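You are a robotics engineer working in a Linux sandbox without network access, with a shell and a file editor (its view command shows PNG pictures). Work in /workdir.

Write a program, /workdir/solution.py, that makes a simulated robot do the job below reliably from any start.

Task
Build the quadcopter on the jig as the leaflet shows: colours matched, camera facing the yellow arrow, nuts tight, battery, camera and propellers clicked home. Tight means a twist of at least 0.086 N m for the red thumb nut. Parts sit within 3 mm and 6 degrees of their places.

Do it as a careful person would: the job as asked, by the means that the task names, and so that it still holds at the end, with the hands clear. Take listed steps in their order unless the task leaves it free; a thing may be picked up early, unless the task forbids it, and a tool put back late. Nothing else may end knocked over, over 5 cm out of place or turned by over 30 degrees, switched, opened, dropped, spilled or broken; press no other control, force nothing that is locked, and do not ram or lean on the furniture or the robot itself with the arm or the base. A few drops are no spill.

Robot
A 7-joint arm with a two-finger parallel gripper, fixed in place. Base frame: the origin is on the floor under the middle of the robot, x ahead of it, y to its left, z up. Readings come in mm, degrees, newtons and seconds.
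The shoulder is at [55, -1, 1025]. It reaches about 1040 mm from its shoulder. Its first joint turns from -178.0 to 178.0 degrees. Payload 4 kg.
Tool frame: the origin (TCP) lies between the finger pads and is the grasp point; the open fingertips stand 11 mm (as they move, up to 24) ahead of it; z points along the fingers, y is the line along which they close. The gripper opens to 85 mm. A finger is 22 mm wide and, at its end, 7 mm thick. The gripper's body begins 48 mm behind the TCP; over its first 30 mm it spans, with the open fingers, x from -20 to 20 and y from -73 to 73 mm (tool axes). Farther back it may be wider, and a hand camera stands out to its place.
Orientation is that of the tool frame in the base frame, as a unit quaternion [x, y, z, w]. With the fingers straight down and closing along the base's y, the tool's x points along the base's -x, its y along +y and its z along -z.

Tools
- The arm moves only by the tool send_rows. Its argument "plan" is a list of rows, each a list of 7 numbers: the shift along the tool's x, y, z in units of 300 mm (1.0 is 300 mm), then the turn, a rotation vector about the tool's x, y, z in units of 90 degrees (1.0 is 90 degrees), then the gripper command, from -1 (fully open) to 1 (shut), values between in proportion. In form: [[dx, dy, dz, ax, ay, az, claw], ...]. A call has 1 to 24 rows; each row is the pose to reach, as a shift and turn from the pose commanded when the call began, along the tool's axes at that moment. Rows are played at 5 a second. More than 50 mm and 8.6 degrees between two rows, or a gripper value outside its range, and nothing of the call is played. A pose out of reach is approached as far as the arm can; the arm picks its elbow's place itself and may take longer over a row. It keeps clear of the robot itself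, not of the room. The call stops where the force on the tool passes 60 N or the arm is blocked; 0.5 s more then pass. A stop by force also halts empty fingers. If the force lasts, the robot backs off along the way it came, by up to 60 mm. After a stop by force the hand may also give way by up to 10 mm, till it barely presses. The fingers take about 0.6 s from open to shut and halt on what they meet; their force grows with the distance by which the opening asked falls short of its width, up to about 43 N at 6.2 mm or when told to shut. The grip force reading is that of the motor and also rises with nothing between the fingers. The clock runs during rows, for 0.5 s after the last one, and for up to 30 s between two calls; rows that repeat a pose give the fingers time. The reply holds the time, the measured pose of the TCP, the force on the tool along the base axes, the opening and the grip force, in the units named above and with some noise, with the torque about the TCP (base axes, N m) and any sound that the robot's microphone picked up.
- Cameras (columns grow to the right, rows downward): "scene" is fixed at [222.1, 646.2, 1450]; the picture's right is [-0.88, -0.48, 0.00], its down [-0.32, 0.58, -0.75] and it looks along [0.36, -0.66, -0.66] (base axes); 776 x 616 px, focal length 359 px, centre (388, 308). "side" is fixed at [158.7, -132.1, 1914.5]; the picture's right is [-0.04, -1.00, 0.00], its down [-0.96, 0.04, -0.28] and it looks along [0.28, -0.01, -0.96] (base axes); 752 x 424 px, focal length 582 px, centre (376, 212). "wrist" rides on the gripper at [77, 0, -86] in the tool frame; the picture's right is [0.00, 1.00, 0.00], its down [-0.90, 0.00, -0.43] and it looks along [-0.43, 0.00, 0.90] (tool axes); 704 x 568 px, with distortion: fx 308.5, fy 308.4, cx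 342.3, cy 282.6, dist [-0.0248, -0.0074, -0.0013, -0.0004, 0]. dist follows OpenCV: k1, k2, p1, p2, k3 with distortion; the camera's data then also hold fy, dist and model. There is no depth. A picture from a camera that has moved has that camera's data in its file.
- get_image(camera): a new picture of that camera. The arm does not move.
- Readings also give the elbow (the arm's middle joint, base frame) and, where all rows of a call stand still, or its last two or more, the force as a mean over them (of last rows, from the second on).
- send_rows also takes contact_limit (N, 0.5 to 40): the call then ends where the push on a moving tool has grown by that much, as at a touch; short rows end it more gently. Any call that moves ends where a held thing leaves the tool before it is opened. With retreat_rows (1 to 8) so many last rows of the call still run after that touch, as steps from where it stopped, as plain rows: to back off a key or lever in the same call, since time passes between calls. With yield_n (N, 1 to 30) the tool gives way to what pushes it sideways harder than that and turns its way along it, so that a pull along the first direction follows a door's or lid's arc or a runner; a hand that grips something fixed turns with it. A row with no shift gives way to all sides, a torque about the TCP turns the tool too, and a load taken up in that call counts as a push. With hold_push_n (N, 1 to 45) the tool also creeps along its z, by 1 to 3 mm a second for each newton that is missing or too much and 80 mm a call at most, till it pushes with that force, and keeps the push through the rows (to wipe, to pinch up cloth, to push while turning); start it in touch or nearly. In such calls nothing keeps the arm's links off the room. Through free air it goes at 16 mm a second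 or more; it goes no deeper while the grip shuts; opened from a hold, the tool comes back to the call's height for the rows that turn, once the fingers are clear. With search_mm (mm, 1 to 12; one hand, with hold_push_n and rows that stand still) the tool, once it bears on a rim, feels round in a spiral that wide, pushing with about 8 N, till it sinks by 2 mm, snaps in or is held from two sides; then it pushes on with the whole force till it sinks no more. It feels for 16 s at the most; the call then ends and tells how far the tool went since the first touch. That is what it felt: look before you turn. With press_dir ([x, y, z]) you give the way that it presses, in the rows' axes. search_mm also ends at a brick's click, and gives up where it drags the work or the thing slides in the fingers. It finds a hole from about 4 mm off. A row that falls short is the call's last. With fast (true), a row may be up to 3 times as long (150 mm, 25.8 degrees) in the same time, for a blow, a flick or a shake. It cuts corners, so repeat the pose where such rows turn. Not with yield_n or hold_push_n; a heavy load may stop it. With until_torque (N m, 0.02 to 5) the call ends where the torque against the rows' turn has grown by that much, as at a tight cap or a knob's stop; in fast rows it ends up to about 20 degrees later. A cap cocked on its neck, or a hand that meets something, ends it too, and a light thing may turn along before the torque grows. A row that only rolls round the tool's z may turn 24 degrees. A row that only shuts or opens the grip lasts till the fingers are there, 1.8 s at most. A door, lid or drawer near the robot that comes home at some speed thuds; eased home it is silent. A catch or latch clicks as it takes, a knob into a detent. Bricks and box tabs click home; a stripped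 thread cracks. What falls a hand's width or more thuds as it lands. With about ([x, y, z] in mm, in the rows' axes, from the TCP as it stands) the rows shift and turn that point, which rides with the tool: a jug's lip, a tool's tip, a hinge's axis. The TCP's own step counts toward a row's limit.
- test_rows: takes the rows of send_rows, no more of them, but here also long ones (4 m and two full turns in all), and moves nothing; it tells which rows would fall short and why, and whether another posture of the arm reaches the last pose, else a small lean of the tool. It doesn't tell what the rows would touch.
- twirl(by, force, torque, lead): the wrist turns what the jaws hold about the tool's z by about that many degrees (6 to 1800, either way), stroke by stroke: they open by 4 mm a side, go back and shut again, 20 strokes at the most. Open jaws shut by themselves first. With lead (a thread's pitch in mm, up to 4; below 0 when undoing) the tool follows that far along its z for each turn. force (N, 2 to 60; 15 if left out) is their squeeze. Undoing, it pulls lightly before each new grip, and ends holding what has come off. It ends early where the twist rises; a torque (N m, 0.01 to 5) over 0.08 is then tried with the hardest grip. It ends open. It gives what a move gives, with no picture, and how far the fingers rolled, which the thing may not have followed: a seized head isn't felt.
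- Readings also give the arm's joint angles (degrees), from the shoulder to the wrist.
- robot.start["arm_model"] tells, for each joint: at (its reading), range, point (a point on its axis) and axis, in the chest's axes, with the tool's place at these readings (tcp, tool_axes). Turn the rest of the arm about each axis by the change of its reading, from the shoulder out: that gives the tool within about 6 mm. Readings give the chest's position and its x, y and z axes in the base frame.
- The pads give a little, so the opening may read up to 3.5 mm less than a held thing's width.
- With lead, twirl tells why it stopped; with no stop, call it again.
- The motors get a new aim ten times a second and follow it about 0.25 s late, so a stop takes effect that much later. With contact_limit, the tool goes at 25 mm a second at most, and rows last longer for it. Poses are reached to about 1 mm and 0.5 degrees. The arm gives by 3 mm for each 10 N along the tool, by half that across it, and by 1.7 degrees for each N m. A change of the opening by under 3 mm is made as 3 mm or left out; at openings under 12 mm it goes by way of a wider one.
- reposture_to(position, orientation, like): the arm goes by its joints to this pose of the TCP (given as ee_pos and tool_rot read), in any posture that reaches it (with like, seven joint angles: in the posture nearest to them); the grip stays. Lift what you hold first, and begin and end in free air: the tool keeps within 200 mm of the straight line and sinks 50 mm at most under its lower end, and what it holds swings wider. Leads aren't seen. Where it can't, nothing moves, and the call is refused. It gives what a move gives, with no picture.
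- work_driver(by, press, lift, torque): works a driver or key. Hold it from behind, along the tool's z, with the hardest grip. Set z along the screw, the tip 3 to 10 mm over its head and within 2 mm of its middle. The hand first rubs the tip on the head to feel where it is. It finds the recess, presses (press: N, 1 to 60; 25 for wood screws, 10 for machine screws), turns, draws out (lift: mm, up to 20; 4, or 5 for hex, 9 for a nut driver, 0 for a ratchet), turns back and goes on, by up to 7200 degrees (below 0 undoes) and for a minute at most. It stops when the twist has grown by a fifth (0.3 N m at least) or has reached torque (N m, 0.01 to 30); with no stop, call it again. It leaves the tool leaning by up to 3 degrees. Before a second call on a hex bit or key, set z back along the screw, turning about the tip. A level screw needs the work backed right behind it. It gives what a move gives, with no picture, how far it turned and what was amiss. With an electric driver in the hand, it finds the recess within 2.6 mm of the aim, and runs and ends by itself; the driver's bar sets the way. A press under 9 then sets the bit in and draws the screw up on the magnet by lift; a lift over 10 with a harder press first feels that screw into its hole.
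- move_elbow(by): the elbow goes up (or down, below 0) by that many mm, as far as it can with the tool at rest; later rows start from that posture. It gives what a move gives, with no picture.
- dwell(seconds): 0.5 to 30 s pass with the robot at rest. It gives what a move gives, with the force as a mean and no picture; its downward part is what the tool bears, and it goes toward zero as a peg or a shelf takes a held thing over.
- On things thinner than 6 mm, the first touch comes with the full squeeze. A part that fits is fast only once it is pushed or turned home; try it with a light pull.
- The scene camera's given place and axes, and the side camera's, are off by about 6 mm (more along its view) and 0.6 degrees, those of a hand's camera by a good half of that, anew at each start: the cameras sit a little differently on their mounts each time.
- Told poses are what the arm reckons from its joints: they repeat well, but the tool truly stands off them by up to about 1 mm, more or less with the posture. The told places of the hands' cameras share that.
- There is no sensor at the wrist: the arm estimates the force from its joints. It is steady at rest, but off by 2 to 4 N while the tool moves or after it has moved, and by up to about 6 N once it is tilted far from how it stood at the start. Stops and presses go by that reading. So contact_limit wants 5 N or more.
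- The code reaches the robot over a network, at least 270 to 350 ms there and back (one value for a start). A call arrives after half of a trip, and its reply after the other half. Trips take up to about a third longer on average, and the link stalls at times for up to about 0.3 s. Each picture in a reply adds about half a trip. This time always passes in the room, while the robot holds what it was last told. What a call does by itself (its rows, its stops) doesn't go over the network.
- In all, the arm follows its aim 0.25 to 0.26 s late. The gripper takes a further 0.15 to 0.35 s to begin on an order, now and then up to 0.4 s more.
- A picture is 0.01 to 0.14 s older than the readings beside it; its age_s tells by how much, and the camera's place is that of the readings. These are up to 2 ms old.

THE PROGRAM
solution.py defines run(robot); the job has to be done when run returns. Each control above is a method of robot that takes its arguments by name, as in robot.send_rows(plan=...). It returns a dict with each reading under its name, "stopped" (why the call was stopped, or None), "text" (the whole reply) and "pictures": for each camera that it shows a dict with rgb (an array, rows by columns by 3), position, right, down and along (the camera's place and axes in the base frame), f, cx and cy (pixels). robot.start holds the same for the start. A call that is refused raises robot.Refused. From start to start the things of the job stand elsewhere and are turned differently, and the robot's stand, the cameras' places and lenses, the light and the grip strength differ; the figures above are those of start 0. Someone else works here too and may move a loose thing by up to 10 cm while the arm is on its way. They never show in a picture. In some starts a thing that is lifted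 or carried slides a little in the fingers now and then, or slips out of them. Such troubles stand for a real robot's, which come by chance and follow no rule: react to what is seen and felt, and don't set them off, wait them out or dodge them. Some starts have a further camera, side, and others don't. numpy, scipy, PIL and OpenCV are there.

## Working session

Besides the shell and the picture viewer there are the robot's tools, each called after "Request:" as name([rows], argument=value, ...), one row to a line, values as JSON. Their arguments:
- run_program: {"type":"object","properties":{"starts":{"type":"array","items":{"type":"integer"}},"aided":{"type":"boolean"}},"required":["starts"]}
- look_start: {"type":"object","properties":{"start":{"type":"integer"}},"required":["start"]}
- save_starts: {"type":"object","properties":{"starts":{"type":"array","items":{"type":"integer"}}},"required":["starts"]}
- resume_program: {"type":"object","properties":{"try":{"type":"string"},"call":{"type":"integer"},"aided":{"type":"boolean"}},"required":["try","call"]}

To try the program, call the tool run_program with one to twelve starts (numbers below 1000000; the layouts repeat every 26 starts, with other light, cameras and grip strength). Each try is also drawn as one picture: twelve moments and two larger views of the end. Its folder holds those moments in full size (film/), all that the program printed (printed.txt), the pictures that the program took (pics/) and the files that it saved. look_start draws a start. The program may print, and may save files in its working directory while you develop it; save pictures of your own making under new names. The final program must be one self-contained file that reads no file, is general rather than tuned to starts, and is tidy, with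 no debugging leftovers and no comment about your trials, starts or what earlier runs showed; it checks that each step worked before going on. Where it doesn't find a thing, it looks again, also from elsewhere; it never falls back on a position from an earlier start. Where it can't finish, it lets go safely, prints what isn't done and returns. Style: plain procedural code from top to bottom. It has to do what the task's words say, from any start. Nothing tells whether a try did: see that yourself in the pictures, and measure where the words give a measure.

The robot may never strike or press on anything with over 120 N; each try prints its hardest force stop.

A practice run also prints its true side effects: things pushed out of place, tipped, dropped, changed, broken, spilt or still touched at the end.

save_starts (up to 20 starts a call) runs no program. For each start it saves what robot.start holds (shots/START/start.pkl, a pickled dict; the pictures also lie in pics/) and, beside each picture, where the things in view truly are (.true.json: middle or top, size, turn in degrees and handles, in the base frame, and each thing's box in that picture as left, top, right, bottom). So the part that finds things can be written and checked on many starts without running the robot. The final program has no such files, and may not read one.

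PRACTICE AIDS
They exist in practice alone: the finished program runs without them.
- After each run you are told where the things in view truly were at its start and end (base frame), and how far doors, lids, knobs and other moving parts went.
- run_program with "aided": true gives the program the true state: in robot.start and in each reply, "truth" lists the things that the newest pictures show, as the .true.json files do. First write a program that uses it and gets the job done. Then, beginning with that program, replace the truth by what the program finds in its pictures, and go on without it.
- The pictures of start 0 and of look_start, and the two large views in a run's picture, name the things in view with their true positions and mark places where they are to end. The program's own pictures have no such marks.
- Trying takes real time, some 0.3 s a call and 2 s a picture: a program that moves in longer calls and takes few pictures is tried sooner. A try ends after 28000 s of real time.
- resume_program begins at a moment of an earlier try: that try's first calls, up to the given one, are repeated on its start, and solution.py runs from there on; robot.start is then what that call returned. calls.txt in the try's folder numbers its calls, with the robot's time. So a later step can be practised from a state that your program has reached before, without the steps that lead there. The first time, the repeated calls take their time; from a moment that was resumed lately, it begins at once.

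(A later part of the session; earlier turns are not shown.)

```bash
cd /workdir && ls && wc -l src/*.py
```

```text
build.py
dev
log.txt
mont.py
pics
runs
shots
solution.py
src
start0
sub.py
truths.py
view
  158 src/a_geometry.py
  119 src/b_shapes.py
  176 src/c_fitting.py
   82 src/d_kit.py
  150 src/e_finding.py
  196 src/f_motion.py
  113 src/g_looking.py
  108 src/h_planning.py
  195 src/i_handling.py
  165 src/j_job.py
 1462 total
```

```bash
cd /workdir && cat src/a_geometry.py src/b_shapes.py
```

```text
import functools
import itertools
from types import SimpleNamespace

import cv2
import numpy as np
from scipy.ndimage import distance_transform_edt
from scipy.spatial import ConvexHull, cKDTree
from scipy.spatial.transform import Rotation

UP = np.array([0.0, 0.0, 1.0])


# ---------------------------------------------------------------- poses (4 x 4, mm, degrees)

def pose(at=(0, 0, 0), rot=None):
    T = np.eye(4)
    T[:3, 3] = at
    if rot is not None:
        T[:3, :3] = rot
    return T


def shift(x=0.0, y=0.0, z=0.0):
    return pose((x, y, z))


def turn(x=0.0, y=0.0, z=0.0):
    """The pose that turns by this rotation vector."""
    return pose(rot=cv2.Rodrigues(np.radians([float(x), float(y), float(z)]))[0])


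def lifted(T, height):
    return shift(z=height) @ T


def inverse(T):
    return pose(-T[:3, :3].T @ T[:3, 3], T[:3, :3].T)


def apply(T, points):
    return np.asarray(points, float) @ T[:3, :3].T + T[:3, 3]


def unit(v):
    return v / np.maximum(np.linalg.norm(v, axis=-1, keepdims=True), 1e-12)


def rotvec(T):
    return Rotation.from_matrix(T[:3, :3]).as_rotvec(degrees=True)


def angle_between(a, b):
    return float(np.degrees(np.arccos(np.clip(unit(a) @ unit(b), -1, 1))))


def heading(v):
    return float(np.degrees(np.arctan2(v[1], v[0])))


def apart(A, B):
    """Distance and angle between two poses."""
    return float(np.linalg.norm(A[:3, 3] - B[:3, 3])), float(np.linalg.norm(rotvec(inverse(A) @ B)))


def nudged(T, step):
    """T shifted by step[:3] and turned about its own origin by step[3:], both in the outer axes."""
    return pose(T[:3, 3] + step[:3], turn(*step[3:])[:3, :3] @ T[:3, :3])


def offset(T, origin):
    """The step that nudges origin into T."""
    return np.r_[T[:3, 3] - origin[:3, 3], rotvec(T @ inverse(origin))]


def between(A, B, share):
    return nudged(A, offset(B, A) * share)


# ---------------------------------------------------------------- shapes: unions of convex solids

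def solid(corners, paint):
    return np.asarray(corners, float), paint


def prism(outline, z0, z1, paint):
    return solid([(x, y, z) for x, y in outline for z in (z0, z1)], paint)


def block(x0, x1, y0, y1, z0, z1, paint):
    return prism([(x0, y0), (x1, y0), (x1, y1), (x0, y1)], z0, z1, paint)


def lathe(profile, paint, x=0.0, y=0.0, sides=16):
    """A round solid from (radius, height) pairs."""
    a = np.arange(sides) * 2 * np.pi / sides
    return solid([(x + r * np.cos(t), y + r * np.sin(t), z) for r, z in profile for t in a], paint)


def rod(radius, z0, z1, paint, x=0.0, y=0.0, sides=16):
    return lathe([(radius, z0), (radius, z1)], paint, x, y, sides)


def rounded(half_x, half_y, radius):
    a = np.radians([0, 30, 60, 90])
    return [(sx * (half_x - radius + radius * np.cos(t)), sy * (half_y - radius + radius * np.sin(t)))
            for sx in (-1, 1) for sy in (-1, 1) for t in a]


def moved(T, solids):
    return [(apply(T, corners), paint) for corners, paint in solids]


def make_shape(solids, spacing=2.0):
    """Face planes of every solid, and points along every edge with the two faces that meet there."""
    all_planes, edges = [], []
    for index, (corners, _) in enumerate(solids):
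        hull = ConvexHull(corners)
        planes = hull.equations[np.unique(hull.equations.round(5) + 0.0, axis=0, return_index=True)[1]]
        all_planes.append(planes)
        for i, triangle in enumerate(hull.simplices):
            for k, j in enumerate(hull.neighbors[i]):
                n1, n2 = hull.equations[i, :3], hull.equations[j, :3]
                if j > i and n1 @ n2 < 0.9999:
                    a, b = corners[np.delete(triangle, k)]
                    length = np.linalg.norm(b - a)
                    count = max(1, round(length / spacing))
                    for share in (np.arange(count) + 0.5) / count:
                        edges.append(np.r_[a + (b - a) * share, (b - a) / length, n1, n2, index])
    edges = np.array(edges)
    corners = np.vstack([c for c, _ in solids])
    return {"solids": solids, "paint": np.array([p for _, p in solids]), "corners": corners,
            "planes": np.vstack(all_planes), "first": np.cumsum([0] + [len(p) for p in all_planes[:-1]]),
            "point": edges[:, 0:3], "tangent": edges[:, 3:6], "n1": edges[:, 6:9], "n2": edges[:, 9:12],
            "rim": np.vstack([edges[:, 0:3], corners]), "box": np.array([corners.min(axis=0), corners.max(axis=0)]),
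            "radius": float(np.linalg.norm(corners, axis=1).max())}


def cast(shape, origin, rays):
    """First hit of each ray: distance in ray lengths (inf for none), solid and face normal."""
    planes, first = shape["planes"], shape["first"]
    height = planes[:, :3] @ origin + planes[:, 3]
    slope = rays @ planes[:, :3].T
    slope[np.abs(slope) < 1e-12] = 1e-12
    t = -height / slope
    entering = np.where(slope < 0, t, -np.inf)
    enter = np.maximum.reduceat(entering, first, axis=1)
    leave = np.minimum.reduceat(np.where(slope > 0, t, np.inf), first, axis=1)
    enter = np.where((enter < leave) & (enter > 0), enter, np.inf)
    which = enter.argmin(axis=1)
    reach = enter[np.arange(len(rays)), which]
    return reach, which, planes[(entering == reach[:, None]).argmax(axis=1), :3]


def clearance(shape, points):
    """How far each point lies outside the shape, at least (below zero: inside)."""
    height = points @ shape["planes"][:, :3].T + shape["planes"][:, 3]
    return np.maximum.reduceat(height, shape["first"], axis=1).min(axis=1)
# ---------------------------------------------------------------- the kit's shapes (nose along +y)

CORNERS = (45, 135, 225, 315)
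STUD_RADIUS = 42.43
MOTOR_X = 44.0
TABLE = 740.0


def mirrored(points):
    return [(x, side * y) for x, y in points for side in (1, -1)]


def pillow(half_x, y0, y1, z0, z1, bevel, paint):
    return solid([(x + sx * bevel * (i != 0), y + sy * bevel * (i != 1), z + sz * bevel * (i != 2))
                  for x, sx in ((-half_x, 1), (half_x, -1)) for y, sy in ((y0, 1), (y1, -1))
                  for z, sz in ((z0, 1), (z1, -1)) for i in range(3)], paint)


def guide(half_length, inner, z0, bend, top, paint):
    """A wall at y = inner with a lead-in at its top."""
    section = ((0, z0), (2.9, z0), (2.9, top), (1.6, top), (0, bend))
    return solid([(x, inner + y, z) for x in (-half_length, half_length) for y, z in section], paint)


def star_solids():
    lobes = [moved(turn(z=a), [prism(rounded(53, 10, 4), 0, 3, "black")])[0] for a in (45, 135)]
    return [prism(rounded(18, 70, 4), 0, 3, "black")] + lobes


def plate_solids():
    solids = star_solids()
    for a in CORNERS:
        solids += moved(turn(z=a), [lathe([(2.5, 3), (2.5, 16.7), (1.2, 20)], "steel", STUD_RADIUS, sides=8),
                                    lathe([(2, 3), (2, 5), (1, 7.6)], "steel", 22, sides=8)])
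    return solids


def deck_solids():
    solids = star_solids()
    for a in (0, 180):
        solids += moved(shift(y=-12) @ turn(z=a), [guide(11, 34.5, 3, 9.5, 12, "yellow")])
        solids += moved(turn(z=a + 90), [guide(11, 15.5, 3, 9.5, 12, "yellow")])
    for a in (0, 90, 180, 270):
        solids += moved(shift(y=55) @ turn(z=a), [guide(13.5, 10.6, 3, 8.4, 10.8, "yellow")])
    return solids


def arm_solids(colour):
    return [prism(mirrored([(-62.5, 5), (-59.5, 8), (-21, 8), (4, 6)]), 0, 5, "black"),
            prism(mirrored([(4, 6), (24, 7.3)]), 0, 5, "black"),
            prism(mirrored([(24, 7.3), (35, 14), (53, 14), (61, 6)]), 0, 5, "black"),
            block(-2, 6.7, -6.5, 6.5, 0.01, 6.8, "black"), rod(10, 5, 12.3, "black", MOTOR_X),
            rod(14, 12.3, 23.4, colour, MOTOR_X, sides=24),
            lathe([(2.5, 23.4), (2.5, 35), (1.8, 36)], "steel", MOTOR_X, sides=8)]


def nut_solids():
    return [rod(5.1, -7, -2, "red"), rod(8.7, -2.3, 7, "red", sides=20),
            rod(3.3, 6, 7.05, "dark", sides=12), rod(2.7, -7.05, -6, "dark", sides=12)]


def battery_solids():
    body = solid([(x, y, z) for x, z in rounded(14.7, 13, 2) for y in (-30.4, 30.4)], "blue")
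    cap = [pillow(14.7, 30.4, 34, -13.1, 13.1, 1.2, "dark")]
    return [body] + cap + moved(turn(z=180), cap)


def camera_solids():
    return [pillow(10, -10, 10, -14.4, 14.4, 1.2, "white")] + moved(shift(z=5.1) @ turn(x=-90), [rod(6.6, 10, 18.3, "black")])


def propeller_solids(colour):
    blade = prism(mirrored([(5, 5.3), (18, 8.1), (33, 9.2), (48, 7.4), (63.5, 3.9)]), -0.5, 0.5, colour)
    pitch = 13 if colour == "green" else -13
    return [rod(7.05, -4, 4, colour)] + [moved(turn(z=a) @ turn(x=pitch), [blade])[0] for a in (0, 180)]


def jig_solids(colours):
    solids = [block(-119, 119, -119, 119, -9, 0, "wood"), block(-12.5, 12.5, -66, 66, 0, 10, "grey"),
              prism([(-19.2, 81.2), (19.2, 81.2), (0, 110)], 0, 0.1, "yellow")]
    solids += [rod(2, 10, 17, "steel", 0, y, 8) for y in (-57, 57)]
    for a, colour in zip(CORNERS, colours):
        solids += moved(turn(z=a), [rod(7, 0, 10, "grey", STUD_RADIUS), block(110.5, 129.5, -18.8, 18.8, 0, 13.3, colour)])
        for side in (0, 180):
            solids += moved(turn(z=a) @ shift(120) @ turn(z=side), [guide(9.5, 15.7, 13.3, 16.5, 20.1, colour)])
    return solids


def leaflet_solids():
    """The leaning sheet with its tan pictures; the origin is the middle of its lower edge."""
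    pictures = [[(68, 15), (129, 15), (129, 76), (68, 76)], [(-145, 27), (-84, 9), (-58, 57), (-118, 76)],
                [(-203, 93), (98, 93), (98, 160), (-203, 160)]]
    sheet = solid([(x, y, z) for x in (-211, 211) for y, z in ((0, 0), (150, 260), (190, 0))], "paper")
    return [sheet] + moved(turn(x=60), [prism(outline, 0, 0.5, "wood") for outline in pictures])


def tip_reach(gap):
    """How far the fingertips stand ahead of the TCP."""
    return np.sqrt(57.5 ** 2 - (gap / 2 - 5.7) ** 2) - 33.7


def finger_solids(gap, room=0.0):
    h, t = gap / 2, tip_reach(gap)
    links = [(11, [(h, t), (h + 7, t), (h + 7, t - 38), (h, t - 38)]),
             (8, [(h + 7, t - 5), (h + 11, t - 7), (h + 13, t - 24), (h + 18, t - 38), (h + 7, t - 38)]),
             (14, [(h + 2, t - 38), (h + 15, t - 38), (h + 35, t - 44), (h + 35, t - 55), (h + 1, t - 55)]),
             (19.5, [(h + 1, t - 47), (h + 15, t - 47), (20, -95), (6, -95)]),
             (14, [(h + 24, t - 47), (h + 36, t - 47), (73, -78), (70, -95), (52, -95)])]
    finger = [solid([(x, y + room * (y > h + 3), z) for y, z in section for x in (-half - room, half + room)], "hand")
              for half, section in links]
    return finger + moved(turn(z=180), finger) + [block(-20, 20, -45, 45, -80, -50, "hand")]


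@functools.lru_cache(maxsize=None)
def hand_shape(gap, room=0.0):
    """Fingers, wrist and hand camera in the tool frame, with this much room to the sides."""
    return make_shape(finger_solids(gap, room) + [rod(48, -330, -78, "hand", sides=8), block(40, 102, -24, 24, -125, -72, "hand"),
                                                  block(40, 100, -50, 50, -190, -125, "hand"),
                                                  block(-66, -40, -24, 24, -130, -80, "hand")], 4.0)
```

```bash
cd /workdir && cat src/c_fitting.py src/d_kit.py
```

```text
# ---------------------------------------------------------------- pictures

def make_view(picture):
    """A picture with its colours scaled so that the table top is (1, 1, 1)."""
    rgb = picture["rgb"].astype(np.float32)
    sample = rgb[::4, ::4].reshape(-1, 3)
    top, low = sample.max(axis=1), sample.min(axis=1)
    pale = (top - low < 0.2 * top) & (top > 0.6 * np.percentile(top, 95))
    white = np.median(sample[pale], axis=0) if pale.any() else np.full(3, 200.0)
    level = max(white.mean(), 0.9 * np.percentile(top, 90))
    u, _, v = np.linalg.svd(np.array([picture["right"], picture["down"], picture["along"]]).T)
    return {"rgb": rgb / np.float32(white * level / white.mean()), "told": pose(picture["position"], u @ v),
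            "focal": np.array([picture["f"], picture.get("fy", picture["f"])]),
            "centre": np.array([picture["cx"], picture["cy"]]), "dist": picture.get("dist", np.zeros(5)),
            "hidden": np.zeros(rgb.shape[:2], np.uint8), "paints": {}}


def project(view, points):
    """Pixels of points given in the camera's frame."""
    depth = np.maximum(points[..., 2], 1e-3)
    x, y = points[..., 0] / depth, points[..., 1] / depth
    k1, k2, p1, p2, k3 = view["dist"]
    r = np.minimum(x * x + y * y, 3.0)
    scale = 1 + r * (k1 + r * (k2 + r * k3))
    xy, xx, yy = np.clip(x * y, -3, 3), np.minimum(x * x, 3), np.minimum(y * y, 3)
    bent = np.stack([x * scale + 2 * p1 * xy + p2 * (r + 2 * xx), y * scale + p1 * (r + 2 * yy) + 2 * p2 * xy], -1)
    return np.clip(bent * view["focal"] + view["centre"], -9000, 9000)


def sample(image, pixels):
    flat = pixels.reshape(-1, 2).astype(np.float32)
    count = len(flat)
    grid = np.resize(flat, (count // 256 + 1, 256, 2))
    values = cv2.remap(image, grid, None, cv2.INTER_LINEAR, borderMode=cv2.BORDER_REPLICATE)
    return values.reshape(-1, *image.shape[2:])[:count].reshape(pixels.shape[:-1] + image.shape[2:])


def in_sight(view, pixels):
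    rows, columns = view["hidden"].shape
    inside = (pixels[..., 0] > 4) & (pixels[..., 0] < columns - 5) & (pixels[..., 1] > 4) & (pixels[..., 1] < rows - 5)
    return inside & (sample(view["hidden"], pixels) == 0)


HUES = {"red": (-20, 8, 0.35), "orange": (8, 25, 0.5), "wood": (25, 42, 0.22), "yellow": (42, 62, 0.3),
        "green": (85, 165, 0.28), "blue": (200, 245, 0.28)}


def likeness(rgb, paint):
    """From 0 to 1: how well these colours suit a paint."""
    hsv = cv2.cvtColor(np.float32(rgb).reshape(-1, 1, 3), cv2.COLOR_RGB2HSV).reshape(rgb.shape)
    hue, value = hsv[..., 0], hsv[..., 2]
    vivid = hsv[..., 1] * value / (value + 0.06)

    def above(x, limit, soft):
        return np.clip(0.5 + (x - limit) / soft, 0, 1)

    if paint in HUES:
        low, high, least = HUES[paint]
        off = np.abs((hue - (low + high) / 2 + 180) % 360 - 180)
        return above(-off, (low - high) / 2, 4) * above(vivid, 0.9 * least, 0.12)
    if paint == "black":
        return above(-vivid, -0.25, 0.15) * above(-value, -0.55, 0.25)
    if paint == "dark":
        return above(-value, -0.6, 0.25)
    if paint == "grey":
        return above(-vivid, -0.25, 0.15)
    if paint == "white":
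        return above(-vivid, -0.18, 0.1) * above(value, 0.5, 0.25)
    return np.ones_like(value)


# ---------------------------------------------------------------- fitting shapes to edges

def outline(view, shape, T, blockers=()):
    """The shape's edge points that show at pose T (camera frame), with the paint on either side."""
    eye = inverse(T)[:3, 3]
    ray = shape["point"] - eye
    front1, front2 = (shape["n1"] * ray).sum(1) < 0, (shape["n2"] * ray).sum(1) < 0
    crease = front1 & front2 & ((shape["n1"] * shape["n2"]).sum(1) < 0.5)
    index = np.flatnonzero((front1 != front2) | crease)
    index = index[in_sight(view, project(view, apply(T, shape["point"][index])))]
    if len(index):
        index = index[cast(shape, eye, ray[index])[0] > 1 - 0.15 / np.linalg.norm(ray[index], axis=1)]
    for other, U in blockers:
        if len(index):
            local = inverse(U) @ T
            index = index[cast(other, apply(local, eye), ray[index] @ local[:3, :3].T)[0] > 0.997]
    if not len(index):
        return None
    ray, tangent = ray[index], shape["tangent"][index]
    across = unit(np.cross(ray, tangent))
    across *= np.sign(((shape["n1"] + shape["n2"])[index] * across).sum(1, keepdims=True) + 1e-9)
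    step = across * np.linalg.norm(ray, axis=1, keepdims=True) * 1.2 / view["focal"][0]
    sides = []
    for rays in (ray - step, ray + step):
        reach, which, normal = cast(shape, eye, rays)
        sides.append((np.where(np.isfinite(reach), shape["paint"][which], ""), normal))
    (inner, n_in), (outer, n_out) = sides
    same = inner == outer
    keep = (inner != "") & (inner != "steel") & (outer != "steel") & (~same | ((n_in * n_out).sum(1) < 0.5))
    if not keep.any():
        return None
    return {"point": shape["point"][index[keep]], "tangent": tangent[keep], "across": across[keep],
            "inner": inner[keep], "outer": outer[keep], "border": ~same[keep]}


def find_edges(view, edges, T, span):
    """For each edge point the likeliest edge in the picture within span pixels across it."""
    pixel = project(view, apply(T, edges["point"]))
    along = unit(project(view, apply(T, edges["point"] + 0.1 * edges["tangent"])) - pixel)
    normal = along[:, ::-1] * (1, -1)
    outward = project(view, apply(T, edges["point"] + 0.1 * edges["across"])) - pixel
    normal *= np.sign((normal * outward).sum(1, keepdims=True))
    steps = np.arange(-2 * span - 5, 2 * span + 6) / 2
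    line = pixel[:, None] + steps[None, :, None] * normal[:, None]
    colours = sum(sample(view["rgb"], line + k * along[:, None]) for k in (-1, 0, 1)) / 3
    slope = np.linalg.norm(colours[:, 5:-3] - colours[:, 3:-5], axis=2)
    inside, outside = colours[:, :-8], colours[:, 8:]
    suits = np.ones_like(slope)
    for paint in set(edges["inner"]):
        rows = edges["inner"] == paint
        suits[rows] = likeness(inside[rows], paint)
        if paint in ("black", "dark"):
            rows = rows & edges["border"]
            suits[rows] *= outside[rows].max(axis=2) > 1.1 * inside[rows].max(axis=2)
        elif paint != "white":
            suits[rows] *= 1 - 0.7 * likeness(outside[rows], paint) * edges["border"][rows, None]
    for paint in set(edges["outer"]) - {""}:
        rows = edges["outer"] == paint
        suits[rows] *= 0.2 + 0.8 * likeness(outside[rows], paint)
    left, middle, right = slope[:, :-2], slope[:, 1:-1], slope[:, 2:]
    wide = np.linalg.norm(outside - inside, axis=2)[:, 1:-1]
    sharp = np.clip((middle / (wide + 1e-6) - 0.25) / 0.1, 0, 1)
    strength = np.where((middle >= left) & (middle > right), suits[:, 1:-1] * sharp * middle / (middle + 0.05), 0)
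    strength *= (middle > 0.02) & in_sight(view, line[:, 5:-5])
    steps = steps[5:-5]
    best = (strength * np.exp(-0.5 * (steps / span) ** 2)).argmax(axis=1)
    rows = np.arange(len(best))
    a, b, c = left[rows, best], middle[rows, best], right[rows, best]
    where = steps[best] + 0.25 * np.clip((c - a) / np.maximum(2 * b - a - c, 1e-9), -1, 1)
    weight = strength[rows, best] * np.where(edges["border"], 1.0, 0.4)
    return pixel + where[:, None] * normal, normal, np.where(strength[rows, best] > 0.15, weight, 0.0)


def fit_edges(shape, views, place, spread, spans, blockers=None):
    """Least squares over the pictures. place(x, k) is the shape's pose in camera k; x has the prior spread.

    Returns x, the share of the outline that lies on edges, and the covariance of x."""
    spread = np.asarray(spread, float)
    x, support, covariance = np.zeros(len(spread)), 0.0, np.diag(spread ** 2)
    for span in spans:
        found = []
        for k, view in enumerate(views):
            T = place(x, k)
            edges = outline(view, shape, T, blockers[k] if blockers else ())
            if edges:
                found.append((k, edges, *find_edges(view, edges, T, span)))
        if not found:
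            return x, 0.0, covariance

        def misses(y):
            return np.concatenate([((project(views[k], apply(place(y, k), edges["point"])) - target) * normal).sum(1)
                                   for k, edges, target, normal, _ in found])

        weight = np.concatenate([f[4] for f in found])
        border = np.concatenate([f[1]["border"] for f in found])
        miss = misses(x)
        jacobian = np.stack([(misses(x + 0.01 * e) - miss) / 0.01 for e in np.eye(len(x))], axis=1)
        step = np.zeros(len(x))
        for scale in np.array([0.6, 0.4, 0.25, 0.2, 0.2]) * span:
            robust = weight / (1 + ((miss + jacobian @ step) / max(scale, 0.6)) ** 2) ** 2
            covariance = np.linalg.inv(jacobian.T @ (jacobian * robust[:, None]) + np.diag(spread ** -2))
            step = -covariance @ (jacobian.T @ (robust * miss) + x / spread ** 2)
        x = x + step
        support = float(((np.abs(miss + jacobian @ step) < 1.0) & (weight > 0))[border].sum() / max(border.sum(), 20))
    return x, support, covariance
# ---------------------------------------------------------------- the kinds of things

UPRIGHT, OVER = np.eye(4), turn(x=180)
ON_SIDES, ON_ENDS = [turn(y=90), turn(y=-90)], [turn(x=90), turn(x=-90)]


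def spread_out(points, count):
    return points[np.random.default_rng(0).permutation(len(points))[:count]]


def make_lie(shape, T, key, period):
    """A way of lying on a level top, with points on each paint and beside it as seen from above."""
    T = shift(z=-apply(T, shape["corners"])[:, 2].min()) @ T
    pitch = max(1.2, shape["radius"] / 35)
    axis = np.arange(-shape["radius"] - 6 * pitch, shape["radius"] + 6 * pitch, pitch)
    grid = np.stack(np.meshgrid(axis, axis, [0.0]), -1)[:, :, 0]
    eye = 1e5 * UP
    reach, which, _ = cast(shape, apply(inverse(T), eye), (grid - eye).reshape(-1, 3) @ T[:3, :3])
    paints = np.where(np.isfinite(reach), shape["paint"][which], "").reshape(grid.shape[:2])
    heights = (eye[2] * (1 - np.minimum(reach, 1))).reshape(paints.shape)
    probes, mark = [], None
    for paint in sorted(set(paints.ravel()) & (set(HUES) | {"black", "white"})):
        outside, nearest = distance_transform_edt(paints != paint, return_indices=True)
        depth = distance_transform_edt(paints == paint)
        points = grid + heights[tuple(nearest)][..., None] * UP
        beside = spread_out(points[(outside >= 2.5) & (outside <= 5)], 40)
        if paint == "white":
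            probes.append(("rim", spread_out(points[depth == 1], 40), beside))
            beside = beside[:0]
        probes.append((paint, spread_out(points[depth > 0], 40), beside))
        if paint == key:
            middle = np.linalg.norm(points - points[depth > 0].mean(axis=0), axis=2)
            mark = points.reshape(-1, 3)[(depth - 0.01 * middle).argmax()]
    step = np.clip(400 / shape["radius"], 4, 10)
    return {"pose": T, "probes": probes, "mark": mark, "yaws": np.arange(0, period, step)}


def jaw(centre, across, width, half_length, half_height, bite, cost=0.0, skews=(0,)):
    """The grips on two faces, given their middle, the heading of the line between them, their size and the best bite.

    A grip is the tool's pose in the thing's frame. With skew, the pads meet the faces at an angle and square them up."""
    grips = []
    for flip, pitch, skew in itertools.product((0, 180), range(-180, 180, 5), skews):
        sine, cosine = np.abs(np.sin(np.radians([pitch, 90 - pitch])))
        depth = bite - half_height * cosine - half_length * sine
        hand = shift(*centre) @ turn(z=across - 90 + flip) @ turn(y=pitch) @ turn(x=180)
        grips.append({"tool": hand @ shift(z=depth - tip_reach(width)), "skew": hand @ turn(x=skew) @ inverse(hand),
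                      "gap": width, "bite": bite, "centre": centre, "cost": cost + abs(skew) / 3 - 0.01 * inverse(hand)[0, 3]})
    return grips


def make_kind(solids, key, period=360, turns=(), heights=(0,), grips=(), entry=0.0, proud=0.0):
    """key: the paint that gives it away; period: its symmetry; turns: its other ways of lying; heights: what it may lie on;
    entry: how far above its place it can first meet anything; proud: where it rests until it is pressed or screwed home."""
    shape = make_shape(solids, 2.0 if len(grips) else 4.0)
    lies = [make_lie(shape, UPRIGHT, key, period)] + [make_lie(shape, T, key, period if T is OVER else 360) for T in turns]
    return {"shape": shape, "key": key, "period": period, "lies": lies, "heights": heights,
            "grips": grips, "entry": entry, "proud": proud}


def make_kit():
    ends = jaw((0, 57, 1.5), 0, 36, 11, 1.5, 6, 1.0) + jaw((0, -57, 1.5), 0, 36, 11, 1.5, 6, 1.0)
    studs = [j for a in range(0, 360, 90) for j in jaw(apply(turn(z=a), (0, 30, 10)), a, 65, 0, 6.5, 11, 3.0)]
    walls = jaw((0, 0, 7.5), 0, 36.8, 11, 4.5, 8) + [j for a in (0, 90) for j in jaw((0, 55, 7), a, 27, 11, 3.9, 7, 1.0)]
    kit = {"jig": make_kind(jig_solids(("green", "orange") * 2), "yellow"),
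           "leaflet": dict(make_kind(leaflet_solids(), "wood"), berth=12),
           "plate": make_kind(plate_solids(), "black", 180, [OVER], (0, 9, 18),
                              jaw((0, 0, 1.5), 0, 50.3, 0, 1.5, 6) + ends + studs, 7),
           "deck": make_kind(deck_solids(), "black", 360, [OVER], (0, 9, 18), walls + [dict(j, cost=j["cost"] + 2) for j in ends], 9),
           "nut": make_kind(nut_solids(), "red", 1, [OVER, ON_SIDES[0]], (0, 9),
                            [j for a in range(0, 180, 15) for j in jaw((0, 0, 2.3), a, 17.4, 0, 4.7, 8)], 9, 4.2),
           "battery": make_kind(battery_solids(), "blue", 180, ON_SIDES + [OVER], (0, 9),
                                jaw((0, 0, 0), 0, 29.4, 11, 11, 14) + jaw((0, 0, 0), 90, 68, 11, 12, 14, 2.0), 9, 2.2),
           "camera": make_kind(camera_solids(), "black", 360, ON_SIDES + [OVER, ON_ENDS[0]], (0, 9),
                               jaw((0, 0, 2), 0, 20, 9, 11, 15) + jaw((0, 4.15, 5.1), 90, 28.3, 4.5, 4.5, 12, 0.5), 8, 1.5)}
    for colour in ("green", "orange"):
        beam = [j for x, width, cost in ((4, 13.8, 0), (-14, 16, 1.0)) for j in jaw((x, 0, 2.5), 90, width, 9, 2.5, 5, cost)]
        bell = [j for a in range(0, 180, 15) for j in jaw((MOTOR_X, 0, 17.9), a, 28, 0, 5.5, 10, 2.0)]
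        kit[colour + " arm"] = make_kind(arm_solids(colour), colour, 360, ON_ENDS, (0, 9), beam + bell, 17)
        kit[colour + " propeller"] = make_kind(propeller_solids(colour), colour, 180, (), (0, 9, 20),
                                               jaw((0, 0, 0), 90, 14.1, 0, 4, 7, skews=range(-24, 25, 4)), 13, 1.5)
    return kit
```

```bash
cd /workdir && cat src/e_finding.py src/f_motion.py
```

```text
# ---------------------------------------------------------------- finding things in pictures

PRINTED = {"blue": 35, "wood": 13}  # paints that bear print, and its width in pixels


def cover(view, mask, solids, T, margin):
    """Marks where these solids show at pose T (camera frame)."""
    for corners, _ in solids:
        points = apply(T, corners)
        if points[:, 2].max() > 10:
            hull = cv2.convexHull(np.int32(project(view, points).round()))
            cv2.fillConvexPoly(mask, hull, 1)
            cv2.polylines(mask, [hull], True, 1, 2 * margin + 1)


def paint_map(view, paint, others=()):
    """How well each pixel suits a paint that none of the other things accounts for; nan where hidden."""
    if paint not in view["paints"]:
        if paint == "rim":
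            grey = cv2.GaussianBlur(view["rgb"].mean(axis=2), (0, 0), 0.8)
            values = np.minimum(np.hypot(*np.gradient(grey)) / 0.03, 1)
        else:
            values = likeness(view["rgb"], paint)
        if paint in PRINTED:
            values = cv2.morphologyEx(values, cv2.MORPH_CLOSE, np.ones((PRINTED[paint],) * 2))
        view["paints"][paint] = np.uint8(255 * values)
    taken = np.zeros_like(view["hidden"])
    for other in others:
        solids = [s for s in other["kind"]["shape"]["solids"] if s[1] == paint or (paint == "black" and s[1] in ("grey", "dark"))]
        cover(view, taken, solids, inverse(view["pose"]) @ other["pose"], 2)
    values = np.float32(view["paints"][paint] * (1 - taken)) / 255
    values[view["hidden"] > 0] = np.nan
    values[[0, -1]] = values[:, [0, -1]] = np.nan
    return values


def shown(views, maps, points):
    """The mean of the maps at these places, the nearer pictures counting more; nan where none shows them."""
    total, weights = np.zeros(points.shape[:-1], np.float32), np.zeros(points.shape[:-1], np.float32)
    for view, values in zip(views, maps):
        T = np.float32(inverse(view["pose"]))
        local = np.float32(points) @ T[:3, :3].T + T[:3, 3]
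        value = sample(values, project(view, local))
        weight = np.where(np.isnan(value), 0, (400 / np.linalg.norm(local, axis=-1)) ** 4)
        total += np.nan_to_num(value) * weight
        weights += weight
    return total / np.where(weights > 0.03, weights, np.nan)


def colour_scores(views, maps, probes, poses):
    """From 0 to 1 for each pose: every paint is where it should be and not beside it."""
    scores = np.ones(len(poses))
    for paint, inside, beside in probes:
        points = np.vstack([inside, beside]) @ poses[:, :3, :3].transpose(0, 2, 1) + poses[:, None, :3, 3]
        values = shown(views, maps[paint], points)
        seen = np.isfinite(values)
        on, off = (np.nansum(values[:, part], axis=1) / np.maximum(seen[:, part].sum(axis=1), 1 + least)
                   for part, least in ((slice(len(inside)), 0.7 * len(inside)), (slice(len(inside), None), 0)))
        scores *= np.maximum(on - 0.7 * off, 0.02) ** (1 / len(probes))
    return scores


def guesses(kind, lies, views, others, area, count):
    """So many likely poses for each way of lying, with the key paint over the area (points on the table), best first."""
    paints = {paint for lie in lies for paint, _, _ in lie["probes"]}
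    maps = {paint: [paint_map(view, paint, others) for view in views] for paint in paints}
    best = []
    for lie in lies:
        marks = np.vstack([area + (height + lie["mark"][2]) * UP for height in kind["heights"]])
        suits = np.nan_to_num(shown(views, maps[kind["key"]], marks))
        marks = marks[suits > 0.35]
        turned = np.array([turn(z=yaw) @ pose(-lie["mark"]) for yaw in lie["yaws"]])
        poses = np.repeat(turned[None], len(marks), axis=0)
        poses[..., :3, 3] += marks[:, None]
        poses = poses.reshape(-1, 4, 4)
        for stride, keep in ((4, 3000), (1, 600)):
            probes = [(paint, inside[::stride], beside[::stride]) for paint, inside, beside in lie["probes"]]
            scores = np.concatenate([[]] + [colour_scores(views, maps, probes, poses[i:i + 8000])
                                            for i in range(0, len(poses), 8000)])
            order = np.argsort(-scores)[:keep]
            poses, scores = poses[order], scores[order]
        distinct = []
        for score, T in zip(scores, poses):
            if score < 0.2 or len(distinct) == count:
                break
            if not any(np.linalg.norm((T - U)[:3, 3]) < 4 + kind["shape"]["radius"] / 5 and T[:3, 1] @ U[:3, 1] > 0.95
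                       for _, U in distinct):
                distinct.append((score, T))
        best += [(score, T @ lie["pose"]) for score, T in distinct]
    return sorted(best, key=lambda guess: -guess[0])


def fit_pose(kind, views, T, spread, spans, others=()):
    """The pose near T that fits the pictures' edges, and the share of its outline that they bear out."""
    shape = kind["shape"]
    near = [o for o in others
            if np.linalg.norm((o["pose"] - T)[:3, 3]) < o["kind"]["shape"]["radius"] + shape["radius"] + 30]
    cameras = [inverse(view["pose"]) for view in views]
    blockers = [[(o["kind"]["shape"], camera @ o["pose"]) for o in near] for camera in cameras]
    x, support, _ = fit_edges(shape, views, lambda x, k: cameras[k] @ nudged(T, x), spread, spans, blockers)
    return nudged(T, x), support


def best_views(views, point, count):
    """The nearest pictures that show a place."""
    seeing = [v for v in views if in_sight(v, project(v, apply(inverse(v["pose"]), [point])))[0]]
    return sorted(seeing, key=lambda v: np.linalg.norm(v["pose"][:3, 3] - point))[:count]


def patch(T, x0, x1, y0, y1, pitch):
    """A grid of points on the table, laid out along T's axes."""
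    points = apply(T, np.stack(np.meshgrid(np.arange(x0, x1, pitch), np.arange(y0, y1, pitch), [0]), -1).reshape(-1, 3))
    points[:, 2] = TABLE
    return points


def levelled(kind, T):
    """The nearest pose in which the thing lies level, that way of lying, and how far T is tilted from it."""
    lie = max(kind["lies"], key=lambda lie: (T @ inverse(lie["pose"]))[2, 2])
    up = (T @ inverse(lie["pose"]))[:3, 2]
    tilt = angle_between(up, UP)
    return nudged(T, np.r_[0, 0, 0, unit(np.cross(up, UP)) * tilt]), lie, tilt


def refine(kind, views, T, others, spans=(7, 4, 2, 2)):
    """Fits a pose freely, and takes the thing to lie level where that suits the pictures as well."""
    T, support = fit_pose(kind, views, T, (3, 3, 3, 4, 4, 4), spans, others)
    level, _, tilt = levelled(kind, T)
    if tilt < 15:
        level, level_support = fit_pose(kind, views, level, (2, 2, 2, 0.01, 0.01, 3), (3, 2, 2), others)
        if level_support > support - 0.04:
            return level, level_support
    return T, support


def locate(kind, views, others, area, lies, expected=()):
    """The best pose of such a thing over the area and how well the edges bear it out; None if there is none."""
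    best = (0.0, None, 0.0)
    for T in list(expected) + [guess[1] for guess in guesses(kind, lies, views, others, area, 6 if len(lies) == 1 else 3)]:
        near = best_views(views, T[:3, 3], 3)
        T, support = refine(kind, near, T, others)
        _, lie, _ = levelled(kind, T)
        maps = {paint: [paint_map(view, paint, others) for view in near] for paint, _, _ in lie["probes"]}
        score = colour_scores(near, maps, lie["probes"], (T @ inverse(lie["pose"]))[None])[0]
        DEBUG.append((round(score, 2), round(support, 2), T))  #D
        afloat = np.abs(lowest(kind["shape"], T) - TABLE - np.array(kind["heights"])).min()
        merit = support * min(score + 0.3, 0.75) * (1 - min(0.015 * afloat ** 2, 0.15))
        if merit > best[0]:
            best = (merit, T, support)
    return best[1:]
# ---------------------------------------------------------------- reach and room

UPPER_ARM, FOREARM, WRIST_TO_TCP = 420.8, 314.4, 309.5
OPEN = 85.0


def wrapped(angle):
    return (angle + 180) % 360 - 180


def lean_of(T):
    return float(np.degrees(np.arccos(np.clip(-T[2, 2], -1, 1))))


def joints_for(job, T):
    """Joint angles with the elbow straight up, for the nearest reach there is; and the wrist's distance."""
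    wrist = T[:3, 3] - WRIST_TO_TCP * T[:3, 2] - job.shoulder
    span = np.linalg.norm(wrist)
    inner = np.degrees(np.arccos(np.clip([(UPPER_ARM ** 2 + FOREARM ** 2 - span ** 2) / (2 * UPPER_ARM * FOREARM),
                                          (UPPER_ARM ** 2 + span ** 2 - FOREARM ** 2) / (2 * UPPER_ARM * span)], -1, 1)))
    swing, lift, elbow = heading(wrist), np.degrees(np.arccos(wrist[2] / span)) - inner[1], 180 - inner[0]
    hand = (turn(z=swing) @ turn(y=lift + elbow))[:3, :3].T @ T[:3, :3]
    twist = wrapped(2 * heading(hand[:2, 2])) / 2
    hand = turn(z=-twist)[:3, :3] @ hand
    bend, roll = heading(hand[[2, 0], 2]), heading(hand[1, [1, 0]])
    return np.array([swing, lift, 0, elbow, -twist, bend, wrapped(180 - roll)]), span


def reachable(job, T, spare=1.0):
    joints, span = joints_for(job, T)
    return 244 + 4 * spare < span < 731 - 7 * spare and abs(joints[5]) < 115 - 5 * spare and abs(joints[6]) < 172 - 17 * spare


def distance(shape, T, other, U, limit):
    """The least distance between two shapes, counted up to limit."""
    least = limit
    if np.linalg.norm((T - U)[:3, 3]) < shape["radius"] + other["radius"] + limit:
        for a, b, relative in ((shape, other, inverse(U) @ T), (other, shape, inverse(T) @ U)):
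            low, high = b["box"] + [[-limit], [limit]]
            middle, half = apply(relative, a["box"].mean(axis=0)), np.abs(relative[:3, :3]) @ (a["box"][1] - a["box"][0]) / 2
            if (middle - half > high).any() or (middle + half < low).any():
                return limit
            points = apply(relative, a["rim"])
            points = points[((points > low) & (points < high)).all(axis=1)]
            if len(points):
                least = min(least, clearance(b, points).min())
    return least


def lowest(shape, T):
    return float((shape["corners"] @ T[2, :3]).min() + T[2, 3])


def in_the_way(shape, T, things, room):
    """The first of the things that comes nearer than room to the shape, or None."""
    for thing in things:
        need = room + thing["kind"].get("berth", 0)
        if distance(shape, T, thing["kind"]["shape"], thing["pose"], max(need, 0.1)) < need:
            return thing
    return None


def moving_shapes(job, T):
    shapes = [(hand_shape(round(job.gap)), T)]
    return shapes + [(job.held["kind"]["shape"], T @ job.in_hand)] if job.held else shapes


def others(job, *but):
    return [t for t in job.things if t["pose"] is not None and not any(t is b for b in but)]


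# ---------------------------------------------------------------- moving

def take_in(job, reply):
    job.reply, job.gap = reply, float(np.clip(reply["finger_gap"], 0, OPEN))
    job.tool = pose(reply["ee_pos"], Rotation.from_quat(reply["tool_rot"]).as_matrix())
    job.clicked = job.clicked or any(word in reply.get("heard", "") for word in ("snap", "click"))
    log_reply(job, reply)  #D
    return reply


def line(A, B, step=40.0, turn_step=7.0):
    length, angle = apart(A, B)
    count = int(np.ceil(max(length / step, angle / turn_step, 1)))
    return [between(A, B, (i + 1) / count) for i in range(count)]


def rows_for(job, path):
    steps = [inverse(job.aim) @ T for T in path]
    return [np.r_[S[:3, 3] / 300, rotvec(S) / 90, job.claw].tolist() for S in steps]


def check_hold(job):
    """Raises where the fingers have lost their load, which then counts as dropped right below."""
    if job.held and (job.gap < job.grip["gap"] - 4 or job.reply["gripper_force"] < 10):
        if take_in(job, job.robot.dwell(seconds=1.0))["finger_gap"] < 2.5:
            thing, T = job.held, job.tool @ job.in_hand
            thing["pose"], thing["dropped"] = shift(z=TABLE - lowest(thing["kind"]["shape"], T)) @ T, True
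            job.held = None
            raise RuntimeError(f"the {thing['name']} slipped out of the fingers")


def play(job, path, **options):
    """Runs through the poses. Returns False where the arm stopped on the way."""
    for first in range(0, len(path), 18):
        part = path[first:first + 18]
        reply = take_in(job, job.robot.send_rows(plan=rows_for(job, part), **options))
        arrived = not reply["stopped"] and apart(job.tool, part[-1])[0] < 8 and apart(job.tool, part[-1])[1] < 4
        job.aim = between(part[-1], job.tool, 0.3) if arrived else job.tool
        check_hold(job)
        if not arrived:
            return False
    return True


def move(job, goal):
    if not play(job, line(job.aim, goal)):
        raise RuntimeError(f"the arm stopped on its way: {job.reply['stopped']}")


def feel_to(job, goal, force=6.0):
    """Goes slowly, and stops at a touch. Returns how far short of the goal the tool is."""
    start = job.aim
    play(job, line(start, goal, 4.0), contact_limit=force)
    return float((goal - job.tool)[:3, 3] @ unit((goal - start)[:3, 3]))


def press(job, force, **options):
    """Pushes straight down with this force."""
    rows = [[0, 0, 0, 0, 0, 0, job.claw]] * 10
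    take_in(job, job.robot.send_rows(plan=rows, hold_push_n=force, press_dir=(-job.aim[2, :3]).tolist(), **options))
    job.aim = job.tool


def ease_off(job):
    """Takes the arm's push off whatever it bears on."""
    for _ in range(5):
        push = job.reply["contact_force"][2]
        if push > 3:
            job.aim = job.tool
            take_in(job, job.robot.send_rows(plan=rows_for(job, [lifted(job.aim, min(0.5 * push, 30))] * 4)))
    job.aim = job.tool


def set_gap(job, gap):
    job.claw = float(np.clip(1 - 2 * gap / OPEN, -1, 1))
    take_in(job, job.robot.send_rows(plan=[[0, 0, 0, 0, 0, 0, job.claw]]))


def sweep(job, A, B):
    """Poses along the straight line, with the hand turning the way that the last joint allows."""
    ends = []
    for T in (A, B):
        tilt = unit(np.cross(-UP, T[:3, 2])) * lean_of(T)
        joints = job.reply["joint angles"] if apart(T, job.tool)[1] < 1 and T is A else joints_for(job, T)[0]
        near = joints[0] + joints[6] - joints[4] * np.cos(np.radians(joints[5]))
        ends.append(np.r_[T[:3, 3], tilt, near + wrapped(heading((turn(*-tilt) @ T)[:3, 0]) - near)])
    change = ends[1] - ends[0]
    count = int(np.ceil(max(np.linalg.norm(change[:3]) / 40, (np.linalg.norm(change[3:6]) + abs(change[6])) / 7.5, 1)))
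    return [pose(x[:3]) @ turn(*x[3:6]) @ turn(z=x[6]) @ turn(x=180) for x in np.linspace(*ends, count + 1)[1:]]


def raised(job, T, floor):
    """T drawn back along the tool until the hand and its load are above floor."""
    rise = floor - min(lowest(shape, U) for shape, U in moving_shapes(job, T))
    return T @ shift(z=max(rise, 0) / T[2, 2])


def route(job, goal):
    """A low way to the goal that is clear of all known things, if need be by the middle of the table."""
    obstacles = others(job, job.held)
    for room in (12, 3, -1):
        for floor in TABLE + np.array([45, 60, 80, 120, 180, 280]):
            start, end = raised(job, job.aim, floor), raised(job, goal, floor)
            bearing = heading(unit(start[:3, 3] - job.shoulder) + unit(end[:3, 3] - job.shoulder))
            middle = raised(job, pose(job.shoulder * (1, 1, 0)) @ turn(z=bearing) @ shift(440, 0, TABLE) @ turn(x=180), floor)
            for stops in ([start, end], [start, middle, end]):
                across = [T for A, B in zip(stops, stops[1:]) for T in sweep(job, A, B)]
                path = line(job.aim, start) + across + line(end, goal)
                fine = [T for A, B in zip([start] + across, across) for T in line(A, B, 15.0, 8.0)]
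                if all(reachable(job, T, 0) for T in path[2:]) and not any(
                        lowest(shape, U) < floor - 15 or in_the_way(shape, U, obstacles, room)
                        for T in fine for shape, U in moving_shapes(job, T)):
                    return path
    return None


def travel(job, goal):
    path = route(job, goal)
    if path is None:
        raise RuntimeError("no free way")
    for first in range(0, len(path), 18):
        if not play(job, path[first:first + 18]):
            raise RuntimeError(f"the arm stopped on its way: {job.reply['stopped']}")
        if abs(job.reply["joint angles"][2]) > 25:
            take_in(job, job.robot.move_elbow(by=150))
```

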